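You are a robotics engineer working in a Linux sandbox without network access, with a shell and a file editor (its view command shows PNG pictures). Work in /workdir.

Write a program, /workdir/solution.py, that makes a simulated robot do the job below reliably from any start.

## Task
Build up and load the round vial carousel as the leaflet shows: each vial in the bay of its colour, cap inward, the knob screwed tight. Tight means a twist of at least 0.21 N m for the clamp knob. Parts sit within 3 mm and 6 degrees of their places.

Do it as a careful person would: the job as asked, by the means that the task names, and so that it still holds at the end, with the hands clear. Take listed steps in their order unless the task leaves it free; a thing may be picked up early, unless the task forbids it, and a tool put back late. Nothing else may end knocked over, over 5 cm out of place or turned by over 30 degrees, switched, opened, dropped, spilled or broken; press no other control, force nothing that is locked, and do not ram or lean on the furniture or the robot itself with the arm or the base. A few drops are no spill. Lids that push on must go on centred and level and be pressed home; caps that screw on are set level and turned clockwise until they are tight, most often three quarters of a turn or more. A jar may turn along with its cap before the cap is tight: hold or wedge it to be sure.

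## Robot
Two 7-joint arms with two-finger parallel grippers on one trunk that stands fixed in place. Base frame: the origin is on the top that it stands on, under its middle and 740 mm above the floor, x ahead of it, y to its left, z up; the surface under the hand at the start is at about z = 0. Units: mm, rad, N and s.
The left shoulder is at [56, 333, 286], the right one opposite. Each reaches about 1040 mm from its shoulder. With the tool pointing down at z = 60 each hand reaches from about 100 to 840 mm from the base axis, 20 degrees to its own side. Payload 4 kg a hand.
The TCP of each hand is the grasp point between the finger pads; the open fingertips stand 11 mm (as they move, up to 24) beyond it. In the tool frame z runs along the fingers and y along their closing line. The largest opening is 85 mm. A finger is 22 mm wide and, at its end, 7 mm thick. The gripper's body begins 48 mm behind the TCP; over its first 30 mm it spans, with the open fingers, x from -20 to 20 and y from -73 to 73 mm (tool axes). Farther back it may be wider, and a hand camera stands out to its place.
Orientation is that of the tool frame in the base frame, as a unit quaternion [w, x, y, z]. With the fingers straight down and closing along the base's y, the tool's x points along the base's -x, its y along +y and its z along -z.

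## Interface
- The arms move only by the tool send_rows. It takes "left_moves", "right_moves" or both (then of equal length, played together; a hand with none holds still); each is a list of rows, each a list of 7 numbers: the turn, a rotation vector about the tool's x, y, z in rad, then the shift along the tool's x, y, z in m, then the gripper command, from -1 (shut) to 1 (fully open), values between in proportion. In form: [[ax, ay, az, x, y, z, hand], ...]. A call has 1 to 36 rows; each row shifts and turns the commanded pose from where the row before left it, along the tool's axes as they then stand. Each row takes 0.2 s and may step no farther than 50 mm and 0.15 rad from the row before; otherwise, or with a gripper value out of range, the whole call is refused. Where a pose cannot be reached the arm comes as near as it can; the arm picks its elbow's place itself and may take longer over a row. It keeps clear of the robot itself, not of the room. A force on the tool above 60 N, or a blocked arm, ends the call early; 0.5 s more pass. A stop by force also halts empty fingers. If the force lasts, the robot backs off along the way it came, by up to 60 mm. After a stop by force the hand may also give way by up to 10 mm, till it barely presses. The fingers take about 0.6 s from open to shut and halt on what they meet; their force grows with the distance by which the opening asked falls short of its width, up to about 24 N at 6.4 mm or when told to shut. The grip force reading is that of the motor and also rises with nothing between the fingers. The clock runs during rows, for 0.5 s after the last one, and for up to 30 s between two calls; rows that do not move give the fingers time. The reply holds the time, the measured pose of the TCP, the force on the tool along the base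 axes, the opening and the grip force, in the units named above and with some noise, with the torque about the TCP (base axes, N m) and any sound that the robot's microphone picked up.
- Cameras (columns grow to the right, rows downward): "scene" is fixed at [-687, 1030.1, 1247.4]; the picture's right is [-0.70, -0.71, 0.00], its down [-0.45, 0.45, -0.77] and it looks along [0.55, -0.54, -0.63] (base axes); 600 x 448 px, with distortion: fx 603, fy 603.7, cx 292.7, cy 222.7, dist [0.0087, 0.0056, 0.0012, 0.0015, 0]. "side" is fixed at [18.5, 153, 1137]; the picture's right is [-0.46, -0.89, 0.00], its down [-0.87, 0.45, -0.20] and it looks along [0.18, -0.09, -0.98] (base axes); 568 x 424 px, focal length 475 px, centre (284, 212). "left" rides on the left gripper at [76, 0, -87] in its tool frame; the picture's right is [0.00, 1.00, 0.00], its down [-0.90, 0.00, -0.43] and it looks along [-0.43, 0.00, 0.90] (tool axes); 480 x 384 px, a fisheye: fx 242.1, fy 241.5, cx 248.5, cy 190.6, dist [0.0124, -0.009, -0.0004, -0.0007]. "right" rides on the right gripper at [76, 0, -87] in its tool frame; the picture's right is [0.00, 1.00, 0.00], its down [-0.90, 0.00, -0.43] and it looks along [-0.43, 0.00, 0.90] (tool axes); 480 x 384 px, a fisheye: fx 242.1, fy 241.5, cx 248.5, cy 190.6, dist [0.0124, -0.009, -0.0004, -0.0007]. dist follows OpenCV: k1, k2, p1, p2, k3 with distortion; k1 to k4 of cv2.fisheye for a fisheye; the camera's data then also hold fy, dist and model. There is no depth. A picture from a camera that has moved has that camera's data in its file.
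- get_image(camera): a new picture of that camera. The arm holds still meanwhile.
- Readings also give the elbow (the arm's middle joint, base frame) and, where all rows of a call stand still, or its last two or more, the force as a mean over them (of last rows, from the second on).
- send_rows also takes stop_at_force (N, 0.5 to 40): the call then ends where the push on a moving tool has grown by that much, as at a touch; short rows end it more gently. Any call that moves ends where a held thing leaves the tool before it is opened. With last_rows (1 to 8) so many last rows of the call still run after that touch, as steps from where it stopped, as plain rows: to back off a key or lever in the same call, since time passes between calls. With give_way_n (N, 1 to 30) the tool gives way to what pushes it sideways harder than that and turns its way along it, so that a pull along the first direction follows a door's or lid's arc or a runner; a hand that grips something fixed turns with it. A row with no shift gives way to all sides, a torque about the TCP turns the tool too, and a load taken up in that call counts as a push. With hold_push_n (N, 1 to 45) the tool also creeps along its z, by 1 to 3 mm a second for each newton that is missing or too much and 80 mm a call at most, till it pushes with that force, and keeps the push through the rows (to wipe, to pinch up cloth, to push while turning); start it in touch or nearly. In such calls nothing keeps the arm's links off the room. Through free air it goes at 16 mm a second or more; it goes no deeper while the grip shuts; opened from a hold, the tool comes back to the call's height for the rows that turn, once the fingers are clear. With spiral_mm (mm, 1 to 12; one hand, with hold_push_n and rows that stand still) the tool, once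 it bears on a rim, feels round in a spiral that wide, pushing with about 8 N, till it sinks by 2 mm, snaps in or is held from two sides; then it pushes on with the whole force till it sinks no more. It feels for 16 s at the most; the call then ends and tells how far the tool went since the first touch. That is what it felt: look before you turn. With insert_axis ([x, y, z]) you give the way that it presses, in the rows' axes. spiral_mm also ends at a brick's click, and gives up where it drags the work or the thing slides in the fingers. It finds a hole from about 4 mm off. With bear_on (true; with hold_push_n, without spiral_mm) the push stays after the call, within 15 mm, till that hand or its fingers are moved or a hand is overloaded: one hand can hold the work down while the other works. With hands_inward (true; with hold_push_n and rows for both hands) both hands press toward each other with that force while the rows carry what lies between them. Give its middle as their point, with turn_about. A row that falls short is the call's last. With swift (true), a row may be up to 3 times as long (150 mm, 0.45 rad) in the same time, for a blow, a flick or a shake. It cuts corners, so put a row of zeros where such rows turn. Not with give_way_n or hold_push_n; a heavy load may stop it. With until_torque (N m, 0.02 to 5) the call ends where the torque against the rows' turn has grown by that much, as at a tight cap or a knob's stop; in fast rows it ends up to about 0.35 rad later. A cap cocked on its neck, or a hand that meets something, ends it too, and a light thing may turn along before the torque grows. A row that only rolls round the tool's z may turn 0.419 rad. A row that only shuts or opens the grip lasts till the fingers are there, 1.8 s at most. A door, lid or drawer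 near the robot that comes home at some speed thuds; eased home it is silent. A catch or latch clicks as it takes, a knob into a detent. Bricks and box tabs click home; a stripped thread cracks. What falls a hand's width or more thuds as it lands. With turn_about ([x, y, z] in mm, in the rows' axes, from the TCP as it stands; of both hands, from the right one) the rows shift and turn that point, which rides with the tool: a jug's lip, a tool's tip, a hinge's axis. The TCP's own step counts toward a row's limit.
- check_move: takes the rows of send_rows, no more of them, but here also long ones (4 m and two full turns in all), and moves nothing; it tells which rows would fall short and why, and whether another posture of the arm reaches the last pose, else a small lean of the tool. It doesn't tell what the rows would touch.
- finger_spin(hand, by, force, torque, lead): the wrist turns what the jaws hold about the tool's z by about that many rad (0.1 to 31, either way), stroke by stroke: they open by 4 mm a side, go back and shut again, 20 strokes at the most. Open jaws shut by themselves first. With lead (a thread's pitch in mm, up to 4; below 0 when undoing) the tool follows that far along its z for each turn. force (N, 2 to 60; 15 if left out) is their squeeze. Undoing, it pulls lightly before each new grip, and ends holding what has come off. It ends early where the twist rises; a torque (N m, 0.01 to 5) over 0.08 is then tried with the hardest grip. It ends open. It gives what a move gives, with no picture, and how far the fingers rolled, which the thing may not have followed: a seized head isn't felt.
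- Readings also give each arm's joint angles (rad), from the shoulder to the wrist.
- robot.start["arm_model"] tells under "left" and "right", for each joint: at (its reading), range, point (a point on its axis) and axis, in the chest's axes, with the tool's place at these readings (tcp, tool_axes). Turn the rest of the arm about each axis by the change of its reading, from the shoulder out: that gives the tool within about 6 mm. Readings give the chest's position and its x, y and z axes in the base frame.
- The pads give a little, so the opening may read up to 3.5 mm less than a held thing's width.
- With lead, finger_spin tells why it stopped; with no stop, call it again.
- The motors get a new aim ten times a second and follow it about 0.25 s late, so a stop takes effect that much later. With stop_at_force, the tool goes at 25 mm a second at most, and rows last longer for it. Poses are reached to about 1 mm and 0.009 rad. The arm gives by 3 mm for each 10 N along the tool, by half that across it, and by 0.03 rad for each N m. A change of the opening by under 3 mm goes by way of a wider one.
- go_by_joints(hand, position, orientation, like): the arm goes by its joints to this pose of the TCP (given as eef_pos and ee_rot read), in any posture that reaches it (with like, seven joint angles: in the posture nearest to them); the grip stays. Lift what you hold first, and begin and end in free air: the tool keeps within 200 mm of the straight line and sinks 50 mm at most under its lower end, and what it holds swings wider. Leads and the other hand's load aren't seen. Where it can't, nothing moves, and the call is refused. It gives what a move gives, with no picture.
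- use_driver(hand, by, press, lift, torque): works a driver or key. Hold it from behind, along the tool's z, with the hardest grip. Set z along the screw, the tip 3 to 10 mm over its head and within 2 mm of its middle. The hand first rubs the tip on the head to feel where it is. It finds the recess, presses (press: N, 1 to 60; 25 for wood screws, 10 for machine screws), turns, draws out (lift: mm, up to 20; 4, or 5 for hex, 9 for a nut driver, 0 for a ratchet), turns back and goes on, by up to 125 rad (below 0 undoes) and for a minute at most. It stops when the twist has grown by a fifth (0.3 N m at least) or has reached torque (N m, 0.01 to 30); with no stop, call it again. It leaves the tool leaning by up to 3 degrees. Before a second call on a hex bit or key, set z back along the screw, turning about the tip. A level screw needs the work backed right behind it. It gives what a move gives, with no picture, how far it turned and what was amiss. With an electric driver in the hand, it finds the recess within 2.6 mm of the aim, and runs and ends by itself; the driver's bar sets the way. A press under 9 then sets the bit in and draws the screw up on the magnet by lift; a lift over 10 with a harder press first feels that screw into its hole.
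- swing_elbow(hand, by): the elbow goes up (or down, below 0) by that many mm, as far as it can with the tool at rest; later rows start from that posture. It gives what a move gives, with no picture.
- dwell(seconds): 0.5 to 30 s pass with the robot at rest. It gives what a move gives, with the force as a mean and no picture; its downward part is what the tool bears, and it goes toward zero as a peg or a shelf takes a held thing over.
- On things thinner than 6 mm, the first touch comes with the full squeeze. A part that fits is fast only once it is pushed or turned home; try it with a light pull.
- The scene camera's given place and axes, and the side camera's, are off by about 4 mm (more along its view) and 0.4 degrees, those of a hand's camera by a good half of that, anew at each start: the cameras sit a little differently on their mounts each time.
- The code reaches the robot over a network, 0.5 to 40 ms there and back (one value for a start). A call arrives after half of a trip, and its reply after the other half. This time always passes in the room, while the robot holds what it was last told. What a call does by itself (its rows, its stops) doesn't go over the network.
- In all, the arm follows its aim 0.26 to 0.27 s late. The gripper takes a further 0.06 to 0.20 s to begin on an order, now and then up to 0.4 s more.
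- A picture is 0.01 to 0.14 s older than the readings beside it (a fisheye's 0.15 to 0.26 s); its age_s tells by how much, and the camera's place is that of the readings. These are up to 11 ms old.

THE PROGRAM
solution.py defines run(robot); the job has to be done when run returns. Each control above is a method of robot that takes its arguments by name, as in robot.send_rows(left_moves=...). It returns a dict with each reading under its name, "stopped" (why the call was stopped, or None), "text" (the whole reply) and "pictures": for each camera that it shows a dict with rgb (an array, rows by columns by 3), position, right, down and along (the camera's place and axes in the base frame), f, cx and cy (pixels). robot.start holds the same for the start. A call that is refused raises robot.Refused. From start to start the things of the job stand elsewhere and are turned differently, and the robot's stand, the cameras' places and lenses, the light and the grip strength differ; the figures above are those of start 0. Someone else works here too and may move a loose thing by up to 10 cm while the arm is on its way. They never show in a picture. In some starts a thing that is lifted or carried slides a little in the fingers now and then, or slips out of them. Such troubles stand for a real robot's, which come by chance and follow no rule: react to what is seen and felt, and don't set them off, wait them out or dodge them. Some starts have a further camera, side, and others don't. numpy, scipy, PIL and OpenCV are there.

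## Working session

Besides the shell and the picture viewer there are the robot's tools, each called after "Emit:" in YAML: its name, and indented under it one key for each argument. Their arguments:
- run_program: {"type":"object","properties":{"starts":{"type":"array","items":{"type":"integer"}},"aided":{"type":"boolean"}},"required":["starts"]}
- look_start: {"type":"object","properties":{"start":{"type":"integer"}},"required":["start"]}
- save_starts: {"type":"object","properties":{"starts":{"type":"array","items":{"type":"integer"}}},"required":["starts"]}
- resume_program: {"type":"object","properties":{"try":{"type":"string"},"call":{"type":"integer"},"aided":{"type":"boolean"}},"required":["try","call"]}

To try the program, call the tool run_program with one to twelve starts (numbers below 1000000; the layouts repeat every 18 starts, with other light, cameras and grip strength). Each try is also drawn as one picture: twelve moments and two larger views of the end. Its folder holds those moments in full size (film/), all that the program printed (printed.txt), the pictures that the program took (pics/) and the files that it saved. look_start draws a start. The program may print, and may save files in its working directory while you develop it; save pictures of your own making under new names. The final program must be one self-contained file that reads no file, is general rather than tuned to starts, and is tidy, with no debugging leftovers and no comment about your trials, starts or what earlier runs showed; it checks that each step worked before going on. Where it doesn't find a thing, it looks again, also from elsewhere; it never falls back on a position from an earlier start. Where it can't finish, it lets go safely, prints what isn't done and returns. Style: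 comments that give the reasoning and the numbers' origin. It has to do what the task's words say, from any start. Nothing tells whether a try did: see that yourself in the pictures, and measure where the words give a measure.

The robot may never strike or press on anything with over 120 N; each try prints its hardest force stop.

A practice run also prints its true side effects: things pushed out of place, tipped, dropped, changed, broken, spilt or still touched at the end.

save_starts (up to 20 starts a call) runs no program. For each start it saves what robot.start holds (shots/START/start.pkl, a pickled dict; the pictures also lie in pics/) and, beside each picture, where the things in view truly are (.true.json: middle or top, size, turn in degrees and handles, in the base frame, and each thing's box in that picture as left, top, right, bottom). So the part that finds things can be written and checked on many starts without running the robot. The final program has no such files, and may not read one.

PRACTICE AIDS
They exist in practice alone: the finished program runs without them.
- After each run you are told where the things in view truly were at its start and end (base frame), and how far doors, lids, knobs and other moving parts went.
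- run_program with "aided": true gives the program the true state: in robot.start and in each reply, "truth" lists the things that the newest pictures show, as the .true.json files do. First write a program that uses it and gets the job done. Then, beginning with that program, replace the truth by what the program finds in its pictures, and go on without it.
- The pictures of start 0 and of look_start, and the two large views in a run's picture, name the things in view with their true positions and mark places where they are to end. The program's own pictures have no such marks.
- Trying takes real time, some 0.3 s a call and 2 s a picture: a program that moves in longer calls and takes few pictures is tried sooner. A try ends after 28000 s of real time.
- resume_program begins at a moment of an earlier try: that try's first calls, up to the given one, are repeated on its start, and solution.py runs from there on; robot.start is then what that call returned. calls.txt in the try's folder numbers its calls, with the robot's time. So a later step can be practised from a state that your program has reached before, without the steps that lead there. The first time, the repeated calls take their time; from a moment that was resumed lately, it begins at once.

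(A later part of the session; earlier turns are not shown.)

```bash
cd /workdir; cat prog/f_table.py prog/g_cell.py
```

```text
# ---------------------------------------------------------------------------------------------
# What stands on the table
# ---------------------------------------------------------------------------------------------

class Plan:
    """A level grid over part of the table, for looking at pictures from straight above."""

    def __init__(self, x, y, step):
        self.corner, self.step = np.array([x[0], y[0]], float), step
        self.xy = np.stack(np.meshgrid(np.arange(*x, step), np.arange(*y, step), indexing="ij"), -1)

    def at(self, z):
        return np.dstack([self.xy, np.full(self.xy.shape[:2], z)])

    def place(self, index):
        return self.corner + self.step * np.array(np.unravel_index(index, self.xy.shape[:2]))


def guess_disc(views):
    """The disc's rough pose from its four patches of colour, or None.

    Each bay is 60 mm square, 91 mm from the middle and about 80 % colour. The vials and the
    leaflet's drawings have the same colours but are much smaller.
    """
    plan = Plan((0, 750), (-700, 900), 3.0)
    top, patches = plan.at(DISC_TOP), []
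    tints = np.array([view.shade(top)[..., :2] * view.sees(top)[..., None] for view in views])
    for tint in COLOURS.values():  # the nearest two colours are 0.42 apart
        match = np.clip((0.32 - length(tints - tint).min(0)) / 0.12, 0, 1)
        patches.append(cv2.blur(match.astype(np.float32), (19, 19)))
    best, pose = 1.0, None  # more than one whole bay has to be seen
    for yaw in np.arange(0, 2 * PI, PI / 45):
        offsets = [91 / plan.step * (turn("z", yaw) @ bay)[:2, 0] for bay in BAYS.values()]
        score = sum(cv2.warpAffine(patch, np.float32([[1, 0, -y], [0, 1, -x]]), patch.shape[::-1])
                    for patch, (x, y) in zip(patches, offsets))
        if score.max() > best:
            best, pose = score.max(), flat(*plan.place(score.argmax()), yaw)
    return pose


def calibrate(views, disc):
    """How a hand's camera truly sits, and where that arm then finds the disc.

    A wrong mount shifts the disc differently in each view as the hand turns, so views from
    several sides tell the two apart. The mount is known to about 2.5 mm and 0.005 rad.
    """
    found = []
    for view in views:
        pose, _ = search(DISC_EDGES, disc, [view], 14, 1.5, np.arange(-3, 4) * 0.012)
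        pose, share, count = refine(DISC_STRIPS, pose, [view], slack=(3, 3, 3, 0, 0, 0.1))
        if share > 0.6 and count > 60:
            found.append((view, visible(DISC_STRIPS, pose, view), pose))
    if len(found) < 2:
        raise Trouble("the disc is in too few pictures")
    matches = [match(rows, pose, view, 1.25) for view, rows, pose in found]
    scale = np.array([2.5, 2.5, 2.5, 0.005, 0.005, 0.005, 3.0, 3.0, 0.02])

    def unpack(change):
        values = change * scale
        return twist(values[:6]), shift(*values[6:8]) @ disc @ turn("z", values[8])

    def misfits(change):
        mount, pose = unpack(change)
        for view in views:
            view.pose = view.given @ mount
        return np.concatenate([misfit(m, pose, view) for m, (view, _, _) in zip(matches, found)]
                              + [0.8 * change[:6], 0.1 * change[6:]])

    change = least_squares(misfits, np.zeros(9), loss="soft_l1", f_scale=0.3).x
    misfits(change)
    matches = [match(rows, unpack(change)[1], view, 1.25) for view, rows, _ in found]
    change = least_squares(misfits, change, loss="cauchy", f_scale=0.4).x
    misfits(change)
    return unpack(change)


def table_shade(views, disc):
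    """The bare table's shade in one camera's pictures, taken round the disc."""
    ring = carry(disc, np.array([(*p, 0) for r in (165, 190, 230) for p in circle(r, 90)]))
    solids = moved(disc, [DISC_SOLID])
    shades = np.vstack([sample(v.shades, v.project(ring))[v.sees(ring, solids)] for v in views])
    blue = shades[length(shades[:, :2] - TABLE_BLUE) < 0.09]
    return np.median(blue, 0) if len(blue) else np.r_[TABLE_BLUE, 4.9]


def bare(views, places):
    """At which places some view shows the table itself, be it in shadow."""
    found = np.zeros(places.shape[:-1], bool)
    for view in views:
        shade = view.shade(places)
        found |= view.sees(places) & (length(shade[..., :2]) < 0.05) & (np.abs(shade[..., 2] + 0.15) < 0.55)
    return found


def propose(kind, views, plan, base, count, solids):
    """The most likely poses, outside the solids, of a thing whose foot is at the height `base`.

    All views are laid over the plan at the height of its top face. Edges that truly lie at that
    height fall on the same place from every view, and all others smear. The face's outline and
    its shade are then tried at every place and turn.
    """
    level = kind.patch[0][2]
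    top = plan.at(base + level)
    layers, total = 0.0, 0.003  # this much worth is a view from about 700 mm
    for view in views:
        seen = cv2.erode(view.sees(top[::4, ::4], margin=3).astype(np.float32), None)
        worth = (view.worth(top) * cv2.resize(seen, top.shape[1::-1]))[..., None]
        field = edge_field(sample(view.image, view.project(top)), 0.6)[..., :2]
        layers, total = layers + worth * np.dstack([field, view.shade(top)]), total + worth
    layers = layers / total
    layers = np.dstack([layers[..., :2], kind.likeness(layers[..., 2:])]).astype(np.float32)

    outline = kind.edges[(np.abs(kind.edges[:, 2] - level) < 2.5) & (np.abs(kind.edges[:, 5]) < 0.6)]
    reach = length(outline[:, :2]).max()
    half, sector = int(reach / plan.step) + 2, 2 * PI / kind.ways
    yaws = np.linspace(0, sector, math.ceil(sector * reach / 1.5 / plan.step), endpoint=False)
    best, best_yaw = np.zeros(top.shape[:2], np.float32), np.zeros(top.shape[:2])
    for yaw in yaws:
        rows, patch = placed(turn("z", yaw), outline), carry(turn("z", yaw), np.array(kind.patch, float))
        angle = 2 * np.arctan2(rows[:, 4], -rows[:, 3])
        terms = ((rows, np.cos(angle)), (rows, np.sin(angle)), (patch, 0.6))
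        score = 0.0
        for k, (places, weights) in enumerate(terms):
            kernel = np.zeros((2 * half + 1, 2 * half + 1), np.float32)
            np.add.at(kernel, tuple(np.round(places[:, :2].T / plan.step).astype(int) + half), weights)
            score = score + cv2.filter2D(layers[..., k], -1, kernel / len(places), borderType=0)
        best_yaw[score > best] = yaw
        best = np.maximum(best, score)
    poses = []
    while len(poses) < count and best.max() > 0.4:
        peak = best.argmax()
        pose = flat(*plan.place(peak), best_yaw.flat[peak], base)
        best[length(plan.xy - plan.place(peak)) < 22] = 0
        if not solids or distance_to(solids, pose[:3, 3] + (0, 0, 5)) > 0:
            poses.append(pose)
    return poses


def locate(kind, pose, views, span, swing, solids=()):
    """Fit a thing that is within `span` mm and `swing` rad of the pose. Gives its pose, and a
    rating: about 0.6 for the thing itself, and under 0.35 for anything else."""
    patch = carry(pose, np.array(kind.patch, float))
    worths = np.array([(view.worth(patch) * view.sees(patch, solids)).mean() for view in views])
    views = [views[k] for k in np.argsort(-worths)[:4] if worths[k] > 0.02 * worths.max()]
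    if not views:
        return pose, 0.0
    step = max(1.0, span / 8)
    steps = round(swing * length(kind.edges[:, :2]).max() / step / 1.5)
    pose, strength = search(kind.edges, pose, views, span, step, np.linspace(-swing, swing, 2 * steps + 1)
                            if steps else [0.0], solids)
    pose, share, _ = refine(kind.edges, pose, views, solids)
    patch = carry(pose, np.array(kind.patch, float))
    worths = np.array([view.worth(patch) * view.sees(patch, solids) for view in views]) + 1e-9
    shade = np.average([view.shade(patch) for view in views], (0, 1), worths[..., None] * np.ones(3))
    return pose, (strength + share) / 2 * kind.likeness(shade)


SURE = 0.38  # the least rating that counts as found


def find(kind, views, plan, count, solids, base=0.0):
    """The poses of up to `count` things of a kind, outside the solids."""
    fits = [locate(kind, pose @ turn("z", flip), views, 2 * plan.step + 2, 0.2 / plan.step, solids)
            for pose in propose(kind, views, plan, base, count + 3, solids)
            for flip in ((0, PI) if kind.ways == 1 else (0,))]
    poses = []
    for pose, rating in sorted(fits, key=lambda fit: -fit[1]):
        if rating > SURE and all(apart(pose, other) > 15 for other in poses):
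            poses.append(pose)
    return poses[:count]


def furniture(views):
    """The table top and what stands round it, placed by the table's far and left edges: a wall
    runs along the far one, and lockers 330 mm deep stand 100 mm from the left one."""
    plan = Plan((-100, 1100), (-700, 1200), 5.0)
    top = cv2.morphologyEx(bare(views, plan.at(0)).astype(np.uint8), cv2.MORPH_OPEN, np.ones((3, 3)))
    far = plan.xy[top.sum(1) > 15, 0, 0].max(initial=0)
    left = plan.xy[0, top.sum(0) > 15, 1].max(initial=0)
    every = (-3000, 3000)
    return (far, left), [box(every, every, (-100, 0)), box((far + 3, 3000), every, (0, 3000)),
                         box((far - 325, 3000), (left + 85, 3000), (0, 3000))]


# ---------------------------------------------------------------------------------------------
# The two arms over the table: looking round and getting about
# ---------------------------------------------------------------------------------------------

# What each hand looks at first: (ahead of the disc, to the hand's own side of it), from how far,
# and which way the camera faces. The three views of the disc from three sides calibrate it.
SURVEY = [((0, 0), 240, 0), ((170, 200), 330, 0), ((60, 270), 330, PI / 2), ((0, 0), 240, PI / 2),
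          ((-200, 100), 330, PI), ((-200, 330), 330, PI), ((0, 0), 240, PI)]
ALL_ROUND = np.arange(12) * PI / 6


class Cell:
    """The robot and what it knows of the table."""

    def __init__(self, robot):
        readings = dict(robot.start)
        self.robot = robot
        self.arms = [Arm(robot, side, readings) for side in ("right", "left")]
        self.disc, self.corner = None, None
        self.fixed, self.things, self.views = list(MAST), [], []

    def other(self, arm):
        return self.arms[1 - self.arms.index(arm)]

    def loose(self, kind):
        return [thing for thing in self.things if thing.kind is kind and not thing.seat]

    def solids(self, but=None):
        """Everything but the arms, what they hold, and one more thing."""
        absent = [but] + [arm.load for arm in self.arms]
        return (self.fixed + moved(self.disc, [DISC_SOLID, POST_SOLID])
                + [solid for thing in self.things if thing not in absent for solid in thing.solids()])

    def set_disc(self, pose):
        self.disc = pose
        for thing in self.things:
            if thing.seat:
                thing.pose = pose @ thing.seat.pose

    def go(self, arm, joints, solids=()):
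        other = self.other(arm)
        way = joints is not None and arm.route(joints, self.solids() + other.solids(other.joints) + list(solids))
        if not way:
            raise Trouble(f"the {arm.side} arm has no free way")
        for stop in way:
            arm.swing(stop)

    def park(self, arm):
        if not arm.is_parked:
            self.go(arm, arm.parked)

    def look_at(self, arm, point, distance, yaws):
        """A view of a point from about straight above, or None if this arm can't get one."""
        other = self.other(arm)
        solids, postures = self.solids() + other.solids(other.parked), []
        for pitch, yaw in product((0, 0.3, -0.3, 0.6), yaws):
            hand = pointing(yaw, pitch)
            eye = point - distance * hand[:3, :3] @ (-0.2, 0, 0.98)  # this keeps the fingers out of sight
            joints = posture(arm.side, shift(*eye) @ hand @ shift(*-CAMERA_AT))
            if (joints is not None and arm.clearance(joints, solids, arm.width)[0] > 20
                    and not hidden(MAST + column_of(arm.side), point[None], eye, 10)[0]):
                postures.append((8 * abs(pitch) + length(joints - arm.joints), joints))
        for _, joints in sorted(postures, key=lambda choice: choice[0])[:3]:
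            with attempt():
                self.park(other)
                self.go(arm, joints)
                return arm.look()
        return None

    def plan_round(self, middle, reach, step=2.0):
        """A plan of the table within reach of a point."""
        high = np.minimum(middle[:2] + reach, self.corner)
        return Plan((max(middle[0] - reach, 0), high[0]), (middle[1] - reach, high[1]), step)

    def orient(self):
        """Find the disc and the furniture before anything moves."""
        pictures = dict(self.robot.start["pictures"])
        for _ in range(3):
            views = [View(picture) for picture in pictures.values()]
            self.disc = guess_disc(views)
            if self.disc is not None:
                break
            pictures = {name: self.robot.get_image(camera=name)["pictures"][name] for name in pictures}
        else:
            raise Trouble("the disc is nowhere to be seen")
        for view in views:
            view.table = table_shade([view], self.disc)
        self.corner, solids = furniture(views)
        self.fixed += solids

    def survey(self):
        """Look over the whole work place with both hands, and calibrate their cameras."""
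        known = self.fixed
        # Until it has been seen, the table may be covered 85 mm high, with a leaflet all along its back.
        slope = shift(self.corner[0] - 230) @ turn("y", 0.6)
        self.fixed = known + [box((-3000, 3000), (-3000, 3000), (0, 85)),
                              box((0, 200), (-3000, 3000), (0, 325), frame=slope)]
        for arm in self.arms:
            side = MIRROR[arm.side]
            views = [self.look_at(arm, self.disc[:3, 3] + (x, side * y, 0), distance,
                                  side * yaw + np.array([0, -0.4, 0.4])) for (x, y), distance, yaw in SURVEY]
            views = [view for view in views if view]
            arm.mount, self.disc = calibrate(views, self.disc)
            arm.table = table_shade(views, self.disc)
            for view in views:
                view.table = arm.table
            self.views += views
        self.fixed = known

    def add(self, kind, count, views, plan, base=0.0):
        """Add up to `count` things of a kind that the views show and that aren't known yet."""
        things = [Thing(kind, pose) for pose in find(kind, views, plan, count, self.solids(), base)]
        self.things += things
        return things

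    def add_fins(self, rack, views):
        """The fins that stand in the rack's slots, each whichever way round it is."""
        for slot in RACK_SLOTS:
            fits = [locate(FIN, rack.pose @ slot @ way, views, 3, 0, rack.solids()) for way in RACK.turns()]
            pose, rating = max(fits, key=lambda fit: fit[1])
            if rating > SURE:
                self.things.append(Thing(FIN, pose))

    def take_stock(self):
        """Find everything in the survey's views, the large and the distinct things first."""
        coarse, fine = (self.plan_round(self.disc[:3, 3], 480, step) for step in (4.0, 2.0))
        if not self.add(LEAFLET, 1, self.views, coarse):
            raise Trouble("the leaflet, which the arms have to keep clear of, was not found")
        for rack in self.add(RACK, 1, self.views, coarse):
            self.add_fins(rack, self.views)
        cradle = [solid for kind in VIALS.values() for vial in self.add(kind, 1, self.views, fine, CRADLE_HEIGHT)
                  for solid in moved(vial.pose, [CRADLE_SOLID])]
        self.fixed += cradle
        for kind, count in ((SPIDER, 1), (COLLAR, 1), (STOP, 4), (KNOB, 1)):
            self.add(kind, count, self.views, fine)

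    def views_of(self, point, distance=260):
        """Views of a place from up to three sides, by whichever arm can get them."""
        views = []
        for arm in sorted(self.arms, key=lambda arm: length(arm.tool[:3, 3] - point)):
            for sector in ALL_ROUND.reshape(3, 4):
                view = self.look_at(arm, point, distance, sector)
                views += [view] if view else []
            if len(views) > 1:
                break
        return views

    def look_for(self, kind, count, near):
        """Look again for things that aren't where they were: first round that place, within the
        100 mm that somebody may have moved them, and then all over the work place."""
        places = [near] + [self.disc[:3, 3] + (x, y, 0) for x in (-180, 130) for y in (230, -230)]
        found = []
        for place in places:
            views, plan = self.views_of(place * (1, 1, 0)), self.plan_round(place, 200)
            if kind is FIN:
                self.things = [t for t in self.things if t.seat or t.kind not in (FIN, RACK)]
                for rack in self.add(RACK, 1, views, self.plan_round(place, 260, 4.0)):
                    self.add_fins(rack, views)
                found = self.loose(FIN)
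            for base in (CRADLE_HEIGHT, 0.0) if kind in VIALS.values() else (0.0,):
                if len(found) < count and kind is not FIN:
                    found += self.add(kind, count - len(found), views, plan, base)
            if len(found) >= count:
                return

    def see_disc(self, views, span=5.0):
        """The disc is loose, and any push may shift or turn it; so it is measured again and again."""
        solids = [solid for thing in self.things if thing.seat for solid in thing.solids()]
        solids += [solid for arm in self.arms if arm.load
                   for solid in moved(arm.tool @ arm.held, arm.load.kind.solids)]
        yaws = np.linspace(-span, span, 11) / 100
        pose, _ = search(DISC_EDGES, self.disc, views, span, span / 5, yaws, solids)
        # The arm's own height is off by up to 1 mm, which must not pass for a shift of the disc.
        pose, share, count = refine(DISC_EDGES, pose, views, solids, slack=(3, 3, 0.7, 0, 0, 0.1))
        if share > 0.5 and count > 40:
            self.set_disc(flat(*pose[:2, 3], yaw_of(pose)))
        return share > 0.5 and count > 40

    def find_disc(self):
        views = self.views_of(self.disc[:3, 3], 330)
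        guess = guess_disc(views) if views else None
        if guess is not None:
            self.disc = guess
        if guess is None or not (self.see_disc(views, 12.0) and self.see_disc(views)):
            raise Trouble("the disc was not found again")
```

```bash
cd /workdir; cat prog/h_plan.py prog/i_job.py
```

```text
# ---------------------------------------------------------------------------------------------
# Choosing the arm and the grip
# ---------------------------------------------------------------------------------------------

# Near its own base an arm can't point straight down, so the hand may lean about the line on
# which its fingers close. That leaves the pads flat on the part.
PITCHES = np.array([0, 0.2, -0.2, 0.4, -0.4, 0.6, -0.6, 0.8, -0.8])
HOVER = 70.0    # from this far back along its fingers, a hand has the part in the middle of its picture
CARRY = 66.0    # a carried part's foot passes 11 mm over the seated fins and end stops
RELEASE = 0.6   # of the gap: a vial is let go with the fingers 1.6 mm from the fins


@dataclass
class Move:
    """One part, taken by one arm with one grip, to one place."""
    cost: float
    part: Thing
    choice: tuple         # the indices of the arm, the pitch and the grip's yaw
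    turned: float         # by how much the part ends turned in its place, where that looks the same
    seat: Seat = None     # where it goes,
    spot: np.ndarray = None  # or else where on the table it is set down, to be taken anew


class Planner:
    def __init__(self, cell):
        self.cell = cell
        self.failures = {}  # for each part, how often each choice has gone wrong

    def efforts(self, part, pose, above, gap):
        """How awkward it is to hold the part at a pose, for each arm, pitch and yaw of the grip;
        infinite where the arm can't, or would touch something on the way in or out."""
        cell, kind = self.cell, part.kind
        table = np.full((2, len(PITCHES), len(kind.grip_yaws())), np.inf)
        beside = MAST + [s for thing in cell.things for s in thing.solids()
                         if not thing.seat and thing is not part and thing.kind is not RACK]
        for a, arm in enumerate(cell.arms):
            other = cell.other(arm).solids(cell.other(arm).parked)
            solids = cell.solids(part) + other
            for (p, pitch), (w, yaw) in product(enumerate(PITCHES), enumerate(kind.grip_yaws())):
                tool = pose @ kind.grip(yaw, pitch)
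                ends = [posture(arm.side, end) for end in
                        (tool @ shift(z=-HOVER), tool, shift(z=above - pose[2, 3]) @ tool)]
                if any(end is None for end in ends) or np.abs(np.diff(ends, axis=0)).max() > 0.7:
                    continue
                way = np.r_[np.linspace(ends[0], ends[1], 4), np.linspace(ends[1], ends[2], 3)[1:]]
                if arm.clearance(way, solids, kind.width + gap).min() > 0.5:
                    room = min(arm.clearance(way, beside, kind.width + gap).min(),
                               arm.clearance(way, other, kind.width + gap).min() / 3)
                    limits = np.maximum(np.abs(ends) - JOINT_RANGE + 0.15, 0).max()
                    table[a, p, w] = abs(pitch) + max(0, 15 - room) / 8 + 4 * limits
        return table

    def taking(self, part):
        table = self.efforts(part, part.pose, CARRY, part.kind.gap)
        for choice, count in self.failures.get(part, {}).items():
            table[choice] += count
        return table

    def putting(self, part, seat):
        table = self.efforts(part, self.cell.disc @ seat.pose, seat.above, RELEASE * part.kind.gap)
        if part.kind is KNOB:
            table[:, 1:] = np.inf  # it is screwed on about the hand's own axis
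        return table

    def failed(self, move):
        counts = self.failures.setdefault(move.part, {})
        counts[move.choice] = counts.get(move.choice, 0) + 1

    def best(self, part, taking, putting, **goal):
        """The easiest grip that serves at both ends. A part that looks the same from several
        sides may go into its place any of these ways round."""
        total = taking[..., :, None] + putting[..., None, :]
        if part.kind.ways == 1:
            total += np.where(np.eye(2), 0, np.inf)
        for a, arm in enumerate(self.cell.arms):
            total[a] += 0.3 * arm.is_parked  # changing arms takes time
        a, p, taken, put = np.unravel_index(total.argmin(), total.shape)
        yaws = part.kind.grip_yaws()
        return Move(total.min(), part, (a, p, taken), yaws[put] - yaws[taken], **goal)

    def by_way_of_table(self, part, taking, putting):
        """A move to a free spot from which the part can be taken to its seat, or None."""
        cell = self.cell
        reach = length(part.kind.edges[:, :2]).max() + 25
        spots = cell.plan_round(cell.disc[:3, 3], 340, 30.0).at(0).reshape(-1, 3)
        round_them = spots[:, None] + [(*p, 0) for r in (reach / 3, reach) for p in circle(r, 12)]
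        free = bare(cell.views, round_them).all(1)
        free &= distance_to(cell.solids(part), spots + (0, 0, reach + 1)) > reach
        free &= distance_to([s for thing in cell.things for s in thing.solids()], spots) > reach
        # Spots are tried from those where the arms are most at ease, 400 mm from their bases.
        ease = sum(np.abs(length(spots[:, :2] - shoulder_of(arm.side)[:2]) - 400) for arm in cell.arms)
        moves = []
        for spot, yaw in product(spots[free][np.argsort(ease[free])], (0, PI / 2)[:1 + (part.kind.ways < 4)]):
            pose = flat(*spot[:2], yaw)
            there = self.efforts(part, pose, CARRY, part.kind.gap)
            move = self.best(part, taking, there, spot=pose)
            move.cost += self.best(part, there, putting).cost
            moves += [move] if move.cost < np.inf else []
            if len(moves) > 3:
                break
        return min(moves, key=lambda move: move.cost, default=None)

    def next_move(self, seats, later):
        """The next move towards one of the seats. The parts are shared out over these and the
        `later` seats of their kind, so that no awkward part is left with a seat it can't reach."""
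        kind = seats[0].kind
        seats, parts = [s for s in seats if s.kind is kind], self.cell.loose(kind)
        every = seats + [seat for seat in later if seat.kind is kind]
        takings = [self.taking(part) for part in parts]
        puttings = [self.putting(parts[0], seat) for seat in every]
        moves = [[self.best(part, taking, putting, seat=seat) for seat, putting in zip(every, puttings)]
                 for part, taking in zip(parts, takings)]
        costs = np.minimum([[move.cost for move in row] for row in moves], 50)
        shares = [(i, j) for i, j in zip(*linear_sum_assignment(costs + 0.1 * costs ** 2)) if j < len(seats)]
        for i, j in sorted(shares or [(0, 0)], key=lambda share: costs[share]):
            if costs[i, j] < 50:
                return moves[i][j]
            move = kind is not FIN and self.by_way_of_table(parts[i], takings[i], puttings[j])
            if move:
                return move
        raise Trouble(f"no grip was found for the {kind.name}")


# ---------------------------------------------------------------------------------------------
# The job
# ---------------------------------------------------------------------------------------------

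LIGHT, FIRM = 4.0, 7.0  # N: to feel with, and to push home; the loose disc moves at about 8 N sideways
TIGHT = 0.33  # N m: the 0.21 that is asked for, and half as much again for the reading's error


class Job:
    def __init__(self, robot):
        self.cell = Cell(robot)
        self.planner = Planner(self.cell)
        self.steps = leaflet_steps()
        self.tight = False

    def open_seats(self, seats):
        return [seat for seat in seats if all(thing.seat is not seat for thing in self.cell.things)]

    def take(self, arm, part, grip):
        """Look at the part from close by, grip it and lift it."""
        cell, kind = self.cell, part.kind
        cell.park(cell.other(arm))
        if abs(arm.opening - kind.width - kind.gap) > 0.1:
            arm.set_opening(kind.width + kind.gap)
        cell.go(arm, posture(arm.side, part.pose @ grip @ shift(z=-HOVER)))
        holders = [s for thing in cell.things if thing.kind is RACK for s in thing.solids()]
        views = [arm.look()]
        pose, rating = locate(kind, part.pose, views, 6, 0.1 * (kind is not KNOB), holders)
        if rating < SURE:
            cell.things.remove(part)
            cell.look_for(kind, 1, part.pose[:3, 3])
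            raise Trouble(f"the {kind.name} was no longer in its place")
        # A second look, with the fingertips just over the part, is from another angle.
        near = pose @ grip @ shift(z=kind.low - kind.height - 10)
        if not arm.reaches(near, pose @ grip, shift(z=CARRY - pose[2, 3]) @ pose @ grip):
            raise Trouble(f"the {arm.side} arm can't reach the {kind.name} that way")
        blocked = arm.slide(near, pace=12)
        part.pose, _ = locate(kind, pose, views + [arm.look()], 5, 0, holders)
        tool = part.pose @ grip
        blocked = blocked or arm.slide(tool @ shift(z=kind.low - kind.height - 4), tool, pace=4, stop_at_force=6)
        if not blocked:
            arm.set_opening(0)
        if blocked or not self.grips(arm, kind):
            arm.set_opening(kind.width + kind.gap)
            arm.slide(tool @ shift(z=-HOVER), pace=15)
            raise Trouble(f"the fingers did not close on the {kind.name}")
        # The pads centre the part and square it up; only its place along them remains as it was seen.
        off = (inverse(tool) @ arm.tool)[:3, 3]
        arm.load, arm.held = part, shift(-off[0], 0, -off[2]) @ inverse(grip)
        arm.slide(shift(z=12) @ arm.aim, pace=4)
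        arm.slide(shift(z=CARRY - pose[2, 3] - 12) @ arm.aim, pace=12)
        self.check_load(arm)

    @staticmethod
    def grips(arm, kind):
        """The pads give, so the opening reads up to 3.5 mm under the part's width."""
        return max(kind.width - 4, 0.8) < arm.width < kind.width + 2.5

    def check_load(self, arm):
        if not self.grips(arm, arm.load.kind):
            part, arm.load = arm.load, None
            self.cell.things.remove(part)
            raise Trouble(f"the {part.kind.name} slipped out of the fingers")

    def touch_down(self, arm, pose, depth):
        """Lower the held part through a pose till it touches something, `depth` below it at most."""
        tool = pose @ inverse(arm.held)
        arm.slide(shift(z=arm.aim[2, 3] - tool[2, 3]) @ tool, pace=3)
        if not arm.slide(shift(z=9) @ tool, pace=5, stop_at_force=5):  # it may have slid down in the fingers
            arm.slide(shift(z=-depth) @ tool, pace=1.5, stop_at_force=3.5)
        arm.press(LIGHT)
        self.check_load(arm)

    @staticmethod
    def scrape(arm, way, distance):
        """Draw the part over the face that it rests on, till it drops or meets a wall."""
        start = arm.tool[2, 3]
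        for _ in range(math.ceil(distance / 0.8)):
            arm.press(LIGHT, shift(*0.8 * way) @ arm.aim)
            if arm.tool[2, 3] < start - 1.8 or np.dot(arm.reading("ft_force"), way) < -1.3 * LIGHT:
                return True
        return False

    def slot_in(self, arm, goal, rim):
        """Put a fin or an end stop into its slot, corner first.

        The slots leave 0.3 mm a side, less than the arm's scatter. So the part is tipped till one
        corner is 4.5 mm the lower, and that is set down beside the slot and short of its end. Drawn
        across, the corner drops in; drawn along, the other one follows.
        """
        half = arm.load.kind.solids[0][1][0]
        corner, tip = shift(half), turn("y", 4.5 / (2 * half))
        along = goal[:3, 0]
        across = goal[:3, 1] * np.sign((self.cell.disc[:3, 3] - goal[:3, 3]) @ goal[:3, 1])
        start = shift(*-2 * across - 2.5 * along + (0, 0, rim - goal[2, 3])) @ goal
        self.touch_down(arm, start @ corner @ tip @ inverse(corner), 8)
        # The touch tells how far the part has slid down in the fingers.
        slid = (arm.tool @ arm.held @ corner)[2, 3] - rim
        if slid > 9:
            return False
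        arm.held = inverse(arm.tool) @ shift(z=-max(slid, -1.5)) @ arm.tool @ arm.held
        if (slid < -3 or self.scrape(arm, across, 4.5)) and self.scrape(arm, along, 6.5):
            pivot = arm.held @ corner
            arm.press(LIGHT, arm.aim @ pivot @ inverse(tip) @ inverse(pivot))
            arm.press(FIRM)
        return (arm.tool @ arm.held)[2, 3] < goal[2, 3] + 2.5

    def lay_in(self, arm, goal):
        """Lay a vial into its pocket, which is 2 mm longer. Its cap is set on the pocket's inner
        rim, where there is room to err, and it is drawn outwards till the cap drops by 2.8 mm."""
        self.touch_down(arm, goal @ shift(2.5), 4)
        return (arm.tool @ arm.held)[2, 3] < goal[2, 3] + 10 and self.scrape(arm, -goal[:3, 0], 7)

    def put_over(self, arm, goal, rim):
        """Put the collar or the spider over the post, or the knob on its stud."""
        def height():
            return (arm.tool @ arm.held)[2, 3]

        self.touch_down(arm, shift(z=rim - goal[2, 3]) @ goal, rim - goal[2, 3] + 3)
        if rim - 2 < height() < rim + 9:
            arm.press(FIRM, spiral_mm=3)
        elif height() < rim:
            arm.press(FIRM)
        return height() < min(goal[2, 3] + 7, rim - 2)

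    def lower(self, arm, goal, rim):
        """Lower the held part into its place. Tells whether it went all the way in."""
        if arm.load.kind in (FIN, STOP):
            return self.slot_in(arm, goal, rim)
        return self.lay_in(arm, goal) if arm.load.kind in VIALS.values() else self.put_over(arm, goal, rim)

    def let_go(self, arm):
        part, arm.load = arm.load, None
        part.pose = arm.tool @ arm.held
        arm.set_opening(part.kind.width + RELEASE * part.kind.gap)
        arm.slide(arm.tool @ shift(z=-25), pace=6)
        arm.slide(arm.aim @ shift(z=25 - HOVER), pace=15)

    def fit(self, arm, seat, turned):
        """Bring the held part over its seat, measure the disc from there, and lower the part."""
        cell = self.cell
        for _ in range(2):
            over = shift(z=seat.above - seat.pose[2, 3]) @ cell.disc @ seat.pose @ turn("z", turned)
            over = over @ inverse(arm.held)
            if length(over[:3, 3] - arm.tool[:3, 3]) > 5:
                cell.go(arm, posture(arm.side, over))
            self.check_load(arm)
            if not cell.see_disc([arm.look()]):
                cell.find_disc()
                continue
            if self.lower(arm, cell.disc @ seat.pose @ turn("z", turned), seat.rim):
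                return
            arm.slide(shift(z=over[2, 3] - arm.tool[2, 3]) @ arm.tool, pace=8)
        raise Trouble(f"the {seat.name} would not go in")

    def set_down(self, arm, pose, rim):
        """Stand the held part on the table, or back in its holder."""
        over = shift(z=CARRY - pose[2, 3]) @ pose @ inverse(arm.held)
        self.cell.go(arm, posture(arm.side, over))
        self.check_load(arm)
        part = arm.load
        if part.kind is FIN:
            self.slot_in(arm, pose, rim)
        else:
            self.touch_down(arm, pose, 4)
        self.let_go(arm)
        part.pose = flat(*part.pose[:2, 3], yaw_of(part.pose), pose[2, 3])

    def carry_out(self, move):
        cell, part = self.cell, move.part
        a, p, w = move.choice
        arm = cell.arms[a]
        self.take(arm, part, part.kind.grip(part.kind.grip_yaws()[w], PITCHES[p]))
        if not move.seat:
            self.set_down(arm, move.spot @ turn("z", move.turned), 0)
            return
        self.fit(arm, move.seat, move.turned)
        if part.kind is KNOB:
            self.screw_on(arm)
        self.let_go(arm)
        part.seat = move.seat
        view = arm.look()
        cell.see_disc([view])
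        cell.set_disc(cell.disc)
        pose, rating = locate(part.kind, part.pose, [view], 3, 0, moved(cell.disc, [DISC_SOLID]))

    def bracing(self, arm, sweep):
        """The pose in which the other arm's shut fingertips best press on the disc, between two
        bays and leaning away from the hand that turns the knob."""
        cell, holder = self.cell, self.cell.other(arm)
        solids, choices = cell.solids() + arm.solids(arm.joints) + sweep, []
        for bay, side, lean, yaw in product(BAYS.values(), (55, -55), (0.5, 0.7, -0.5, -0.7), ALL_ROUND):
            corner = 11 * abs(math.sin(lean))  # of the fingertips, which touches first
            place = carry(cell.disc @ bay, np.array([[112.0, side, DISC_TOP + corner]]))[0]
            tool = shift(*place) @ pointing(yaw, lean) @ shift(z=-fingertip(0))
            ends = [posture(holder.side, shift(z=z) @ tool) for z in (6, 45)]
            if all(end is not None for end in ends) and holder.clearance(ends, solids, 0).min() > 2:
                room = holder.clearance(ends, MAST + arm.solids(arm.joints) + sweep, 0).min()
                limits = (JOINT_RANGE - np.abs(ends)).min()
                choices.append((min(room, 40) + 100 * min(limits, 0.3) - 20 * abs(lean), tool))
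        return [tool for _, tool in sorted(choices, key=lambda choice: -choice[0])]

    def screw_on(self, arm):
        """Turn the knob tight. The disc would turn along, so the other hand holds it down."""
        cell, holder = self.cell, self.cell.other(arm)
        axis = shift(*arm.tool[:3, 3])
        sweep = [cylinder(85, (40, 90), axis), cylinder(115, (65, 210), axis)]  # of the turning hand
        holder.set_opening(0)
        for tool in self.bracing(arm, sweep)[:4]:
            with attempt():
                cell.go(holder, posture(holder.side, shift(z=45) @ tool), sweep)
                holder.slide(shift(z=-4) @ tool, pace=4, stop_at_force=4)
                if abs(holder.tool[2, 3] - tool[2, 3]) < 3:
                    break
                holder.slide(shift(z=45) @ tool, pace=8)
        else:
            raise Trouble("the other hand found no place to hold the disc")
        # 15 N at 125 mm from the middle hold several times the knob's twist by friction.
        holder.press(15, bear_on=True)
        # The thread has a pitch of 1.25 mm and takes about five and a half turns.
        for _ in range(6):
            reply = arm.call("finger_spin", hand=arm.side, by=25, force=20, torque=TIGHT, lead=1.25)
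            if reply["stopped"]:
                break
        arm.aim = arm.tool
        self.tight = "torque" in (reply["stopped"] or "")
        holder.aim = holder.tool
        holder.slide(shift(z=45) @ holder.tool, pace=8)
        cell.park(holder)

    def do_step(self, number):
        seats, later = self.steps[number], sum(self.steps[number + 1:], [])
        troubles = 0
        while self.open_seats(seats):
            if troubles > 8:
                raise Trouble(f"the {self.open_seats(seats)[0].name} is not in its place")
            troubles += 1
            move = None
            try:
                kind = self.open_seats(seats)[0].kind
                if not self.cell.loose(kind):
                    self.cell.look_for(kind, 1, self.cell.disc[:3, 3])
                if not self.cell.loose(kind):
                    raise Trouble(f"no {kind.name} was found")
                move = self.planner.next_move(self.open_seats(seats), later)
                self.carry_out(move)
                troubles = 0 if move.seat else troubles
            except Trouble as trouble:
                print(f"Trouble: {trouble}")
                if move:
                    self.planner.failed(move)
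                for arm in self.cell.arms:
                    if arm.load:
                        self.set_down(arm, arm.load.pose, arm.load.pose[2, 3] + 9 * (arm.load.kind is FIN))

    def run(self):
        self.cell.orient()
        self.cell.survey()
        self.cell.take_stock()
        for number in range(len(self.steps)):
            self.do_step(number)
        for arm in self.cell.arms:
            self.cell.park(arm)


def run(robot):
    with attempt():
        Job(robot).run()
```

```bash
cd /workdir; cat src/dev_log.py; cat lg.sh v.py ed.py lab.py build.sh
```

```text
# ---- development logging ----
import pickle, time, traceback, builtins, functools
np.set_printoptions(precision=1, suppress=True, linewidth=200)
LOG = open('log.txt', 'w')
N = [0, 0.0]
def log(*a):
    LOG.write(' '.join(str(x) for x in a) + '\n'); LOG.flush()
def print(*a):
    builtins.print(f'[{N[0]}]', *a); log('PRINT', *a)
def pz(p): return np.r_[p[:3, 3], np.degrees(yaw_of(p))]
def short(x):
    if isinstance(x, np.ndarray): return str(pz(x)) if x.shape == (4, 4) else str(x) if x.size < 8 else f'arr{x.shape}'
    if isinstance(x, (Kind, Seat)): return x.name
    if isinstance(x, Thing): return x.kind.name + str(pz(x.pose))
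    if isinstance(x, Arm): return x.side
    if isinstance(x, Move): return f'Move({short(x.part)} {tuple(int(c) for c in x.choice)} cost {x.cost:.1f} -> {short(x.seat or x.spot)})'
    if isinstance(x, (float, np.floating)): return f'{x:.2f}'
    if isinstance(x, (tuple, list)): return '(' + ' '.join(short(y) for y in x) + ')' if len(x) < 5 else f'list{len(x)}'
    if isinstance(x, (View, Plan, Job, Cell, Planner)): return ''
    return str(x)
class Proxy:
    def __init__(s, r): s.r = r; s.start = r.start; s.Refused = r.Refused
    def __getattr__(s, name):
        def f(**k):
            N[0] += 1
            try: r = getattr(s.r, name)(**k)
            except s.Refused as e: log(f'   #{N[0]} {name} REFUSED {e}'); raise
            side = k.get('hand') or k.get('camera') or ('left' if 'left_moves' in k else 'right')
            o = {a: (len(v) if 'moves' in a else v) for a, v in k.items() if a not in ('position', 'orientation', 'like', 'hand', 'insert_axis')}
            N[1] = r.get('time', N[1])
            tail = ''
            if name == 'check_move': tail = r['text'][:200].replace('\n', ' | ') if 'fall short' in r['text'] else ''
            elif side in MIRROR and name != 'get_image':
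                tail = f"p{np.array(r[side+'_eef_pos'])} F{np.array(r[side+'_ft_force'])} T{np.array(r[side+'_wrist_torque'])*100} w{r[side+'_width']} g{r[side+'_grip_force']}"
                if name == 'finger_spin' or 'hold_push_n' in k or r.get('stopped'): tail += ' | ' + ' | '.join(l for l in r['text'].split('\n') if not l.startswith(('left_', 'right_', 'chest', 'time')))[:400]
                elif 'sound' in r['text']: tail += ' | ' + ' | '.join(l for l in r['text'].split('\n') if 'sound' in l)
            log(f"   #{N[0]} t{N[1]:.0f} {name} {o} {tail}")
            return r
        return f
def trace(owner, name, before=True):
    f = getattr(owner, name) if owner else globals()[name]; static = owner and isinstance(owner.__dict__.get(name), staticmethod)
    @functools.wraps(f)
    def g(*a, **k):
        if before: log(f'> {name}', *[short(x) for x in a])
        t = time.process_time(); r = f(*a, **k)
        if r is not None or not before: log(f'< {name}', *([] if before else [short(x) for x in a[:2]]), '=', short(r), f'cpu{time.process_time()-t:.1f}')
        return r
    setattr(owner, name, staticmethod(g) if static else g) if owner else globals().__setitem__(name, g)
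KINDS = {k.name: k for k in [FIN, STOP, COLLAR, SPIDER, KNOB, RACK, LEAFLET, *VIALS.values()]}
SHOTS = []
_look = Arm.look
def look(self):
    v = _look(self)
    SHOTS.append(dict(n=N[0], side=self.side, mount=self.mount, table=self.table, tool=self.tool, width=self.width, held=self.held, load=self.load and self.load.kind.name))
    truth = self.readings.get('truth'); SHOTS[-1]['truth'] = truth
    if truth and self.load:
        k = self.load.kind; P = self.tool @ self.held; c = (P @ [0, 0, k.height / 2, 1])[:3]
        T = truth['things'] if isinstance(truth, dict) else truth
        t = min(T, key=lambda t: length(np.array(t['centre']) - c), default=None)
        if t and length(np.array(t['centre']) - c) < 25: log('  HELD', k.name, 'off', (np.array(t['centre']) - c) @ P[:3, :3], 'tilt', t.get('tilt'), 'yaw', round(t['yaw'] - pz(P)[3]) % 90)
    pickle.dump(SHOTS, open('shots.pkl', 'wb'))
    return v
Arm.look = look
STATES = {}
def snapshot(job):
    c = job.cell; seats = sum(job.steps, [])
    STATES[N[0]] = dict(disc=c.disc, corner=c.corner, fixed=c.fixed, things=[(t.kind.name, t.pose, seats.index(t.seat) if t.seat else None) for t in c.things],
                        arms=[(a.aim, a.opening, a.mount, a.table) for a in c.arms])
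    pickle.dump(STATES, open('states.pkl', 'wb'))
def restore(job, s):
    c = job.cell; seats = sum(job.steps, [])
    c.disc, c.corner, c.fixed = s['disc'], s['corner'], s['fixed']
    c.things = [Thing(KINDS[n], p, None if k is None else seats[k]) for n, p, k in s['things']]
    for a, v in zip(c.arms, s['arms']): a.aim, a.opening, a.mount, a.table = v
_carry = Job.carry_out
def carry_out(self, move):
    log(f'STATE {N[0]} t{N[1]:.0f}', short(move)); snapshot(self); return _carry(self, move)
Job.carry_out = carry_out
for o, names in ((Job, 'take lower let_go fit set_down screw_on scrape'), (Cell, 'look_for find_disc')):
    for n in names.split():
        if hasattr(o, n): trace(o, n)
_take_stock = Cell.take_stock
def take_stock(self):
    _take_stock(self); log('STOCK', len(self.things), *[short(t) for t in self.things]); trace(None, 'locate', False)
Cell.take_stock = take_stock
_see = Cell.see_disc
def see_disc(self, *a):
    r = _see(self, *a); log('  see_disc', r, pz(self.disc)); return r
Cell.see_disc = see_disc
_check = Job.check_load
def check_load(self, arm):
    try: _check(self, arm)
    except Trouble:
        for v in self.cell.views_of(arm.tool[:3, 3] * (1, 1, 0)): pass
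        log('DROP', [(t['name'], t['centre'], t['yaw'], t.get('tilt')) for t in (arm.readings.get('truth') or []) if t.get('tilt')])
        raise
Job.check_load = check_load
def do_step(self, number):
    seats, later = self.steps[number], sum(self.steps[number + 1:], []); troubles = 0
    while troubles < 6:
        opened = [s for s in self.open_seats(seats) if self.cell.loose(s.kind)]
        if not opened: return
        move = None; troubles += 1
        try:
            for arm in self.cell.arms:
                if arm.load: self.check_load(arm); self.set_down(arm, arm.load.pose, arm.load.pose[2, 3] + 9 * (arm.load.kind is FIN))
            move = self.planner.next_move(opened, later); self.carry_out(move); troubles = 0
        except Trouble as trouble:
            print(f"Trouble: {trouble}")
            if move: self.planner.failed(move)
Job.do_step = do_step
_run = run
def run(robot):
    t = time.time()
    try: _run(Proxy(robot))
    except Exception: log(traceback.format_exc()); builtins.print(traceback.format_exc()[-600:])
    builtins.print(f'calls {N[0]} robot time {N[1]:.0f} real {time.time()-t:.0f}')
#!/bin/bash
# lg.sh run start from to : condensed log between calls
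awk -v a=${3:-0} -v b=${4:-99999} '{ if (match($0,/^   #[0-9]+/)) n=substr($0,5,RLENGTH-4)+0; if (n>=a && n<=b) print }' runs/$(printf %03d $1)_start$2/log.txt | grep -v "get_image\|check_move\|dwell" | sed -e "s/| [a-z]* joints allow a turn[^|]*//" -e "s/; the commanded pose.*//" -e "s/the force on the tool changed by as much as was asked/TOUCH/" -e "s/'left_moves': /L/; s/'right_moves': /R/; s/send_rows //; s/'stop_at_force': /f/; s/'hold_push_n': /push/; s/'spiral_mm': /sp/; s/go_by_joints {}/go/; s/ cpu.*//; s/stopped in row/row/; s/([a-z]* hand): //" | tr -s ' ' | cut -c1-${W:-230}
import sys,glob,cv2,os,pickle,numpy as np
# v.py run start n1 n2 ... : montage of the pictures taken at those calls of the log
run,s=int(sys.argv[1]),sys.argv[2]; ims=[]; d=f'/workdir/runs/{run:03d}_start{s}'
F=sorted([f for f in glob.glob(d+'/pics/*.png') if not os.path.basename(f).startswith('000')],key=lambda f:int(os.path.basename(f).split('_')[0]))
Ns=[int(l.split()[0][1:]) for l in open(d+'/log.txt') if ' get_image ' in l]
for n in sys.argv[3:]:
    k=int(np.argmin(np.abs(np.array(Ns)-int(n)))); im=cv2.imread(F[k])[:384,:480].copy(); cv2.putText(im,str(Ns[k]),(5,20),0,0.7,(0,255,255),2); ims.append(im)
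nc=3 if len(ims)>4 else 2
while len(ims)%nc: ims.append(ims[0]*0)
cv2.imwrite('/workdir/tmp/a.png',np.vstack([np.hstack(ims[i:i+nc]) for i in range(0,len(ims),nc)]))
def sub(f,a,b,n=1):
    f='/workdir/prog/'+f if '/' not in f else f
    s=open(f).read(); assert s.count(a)>=1,(f,a); open(f,'w').write(s.replace(a,b) if n==0 else s.replace(a,b,n))
def cut(f,a,b,new):
    """replace from the start of a up to (not including) b"""
    f='/workdir/prog/'+f if '/' not in f else f
    s=open(f).read(); i=s.index(a); j=s.index(b,i+1) if b else len(s); open(f,'w').write(s[:i]+new+s[j:])
import glob,pickle,time,json,os,sys
exec(''.join(open(f).read() for f in sorted(glob.glob('/workdir/prog/[a-y]_*.py'))))
np.set_printoptions(precision=2,suppress=True,linewidth=160)
STARTS=[0,1,2,3,4,5,7,8,10,11,12,13,14,15,17]
def save(name,rgb,z=1):
    rgb=np.clip(rgb,0,255).astype(np.uint8)
    if z!=1: rgb=cv2.resize(rgb,None,fx=z,fy=z,interpolation=cv2.INTER_CUBIC)
    cv2.imwrite('/workdir/tmp/'+name+'.png',np.ascontiguousarray(rgb[:,:,::-1]) if rgb.ndim==3 else rgb)
def up(a): return a[::-1,::-1]   # plan array -> picture with +x up and +y left
def mont(ims,nc=2):
    ims=list(ims); h=max(i.shape[0] for i in ims); w=max(i.shape[1] for i in ims)
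    ims=[np.dstack([i]*3) if i.ndim==2 else i for i in ims]
    ims=[np.pad(i,((0,h-i.shape[0]+2),(0,w-i.shape[1]+2),(0,0))) for i in ims]
    while len(ims)%nc: ims.append(ims[0]*0)
    return np.vstack([np.hstack(ims[i:i+nc]) for i in range(0,len(ims),nc)])
def survey(s,cal=True):
    d=pickle.load(open(glob.glob(f'/workdir/runs/01[56]_start{s}/survey.pkl')[0],'rb'))
    V={side:[View(p,blocks=moved(t,hand_solids(w))) for p,t,w in [v for v in d[side] if v]] for side in MIRROR}
    cache=f'/workdir/tmp/cal{s}.pkl'
    if cal:
        if not os.path.exists(cache):
            pickle.dump({side:calibrate(V[side],d['disc']) for side in MIRROR},open(cache,'wb'))
        C=pickle.load(open(cache,'rb'))
        for side in MIRROR:
            for v in V[side]: v.pose=v.given@C[side][0]
            t=table_shade(V[side],C[side][1])
            for v in V[side]: v.table=t
        return V,C['left'][1],d
    return V,d['disc'],d
def things(s):
    out={}
    for f in glob.glob(f'/workdir/shots/{s}/pics/*.true.json'):
        for t in json.load(open(f))['things']: out[(t['name'],tuple(t['centre']))]=t
    return list(out.values())
def pz(p): return np.r_[p[:3,3],np.degrees(yaw_of(p))]
def draw(view,items,z=2):
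    im=cv2.resize(np.clip(view.image,0,255).astype(np.uint8),None,fx=z,fy=z,interpolation=cv2.INTER_CUBIC)
    for rows,pose,*solids in items:
        r=visible(rows,pose,view,*solids)
        for p in view.project(carry(pose,r[:,:3])): cv2.circle(im,tuple(np.round(((p+0.5)*z-0.5)*8).astype(int)),5,(255,255,0),-1,cv2.LINE_AA,3)
    return im
def loadview(png,mount=np.eye(4),width=85):
    d=json.load(open(png[:-4]+'.json')); d['rgb']=cv2.imread(png)[:,:,::-1].copy()
    v=View(d,mount)
    cam=np.eye(4); cam[:3]=np.array([[0,1,0],[-0.9026,0,-0.4305],[-0.4305,0,0.9026],CAMERA_AT]).T
    v.tool=v.given@inverse(cam); v.blocks=moved(v.tool,hand_solids(width)); return v
def pics(run,cam='*',s='*'):
    d=glob.glob(f'/workdir/runs/{run:03d}_start{s}')[0]
    return [f for f in sorted(glob.glob(f'{d}/pics/*_{cam}.png')) if not os.path.basename(f).startswith('000')]
def crop(view,point,half,z,items=()):
    c=view.project(np.array(point,float)); im=draw(view,items,z); im=np.pad(im,((half*z,half*z),(half*z,half*z),(0,0)))
    u,v=np.clip(np.round(c*z).astype(int),0,[480*z,384*z]); return im[v:v+2*half*z,u:u+2*half*z]
from mock import Mock
def stocked(s,fresh=False):
    """A cell as it is after the survey, on the kinematic stand-in."""
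    V,disc,d=survey(s); m=Mock(globals(),s); m.start['pictures']=d['start']; c=Cell(m); c.orient(); c.disc=disc; c.views=V['right']+V['left']
    f=f'/workdir/tmp/stock{s}.pkl'; K={k.name:k for k in [FIN,STOP,COLLAR,SPIDER,KNOB,RACK,LEAFLET,*VIALS.values()]}
    if fresh or not os.path.exists(f):
        c.take_stock(); pickle.dump(([(t.kind.name,t.pose) for t in c.things],c.fixed),open(f,'wb'))
    T,c.fixed=pickle.load(open(f,'rb')); c.things=[Thing(K[n],p) for n,p in T]
    for a in c.arms: a.readings.update(m.set(a.side,drawn_in(a.side,MIRROR[a.side]*PI/3,0)))
    return c
def shots(run,s):
    d=f'/workdir/runs/{run:03d}_start{s}'; sh=pickle.load(open(d+'/shots.pkl','rb'))
    F=sorted([f for f in glob.glob(d+'/pics/*.png') if not os.path.basename(f).startswith('000')],key=lambda f:int(os.path.basename(f).split('_')[0]))
    for x,f in zip(sh,F): x['file']=f
    return {x['n']:x for x in sh}
def shotview(x,mount=None):
    d=json.load(open(x['file'][:-4]+'.json')); d['rgb']=cv2.imread(x['file'])[:,:,::-1].copy()
    v=View(d,x['mount'] if mount is None else mount,x['table'],moved(x['tool'],hand_solids(x['width']))); v.age=d.get('age_s'); v.rgb=d['rgb']; return v
#!/bin/bash
# build.sh [dev file]: concatenate the modules into solution.py
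cd /workdir; cat prog/[a-y]_*.py ${1:+$1} > solution.py; python3 -m py_compile solution.py && wc -l solution.py
```

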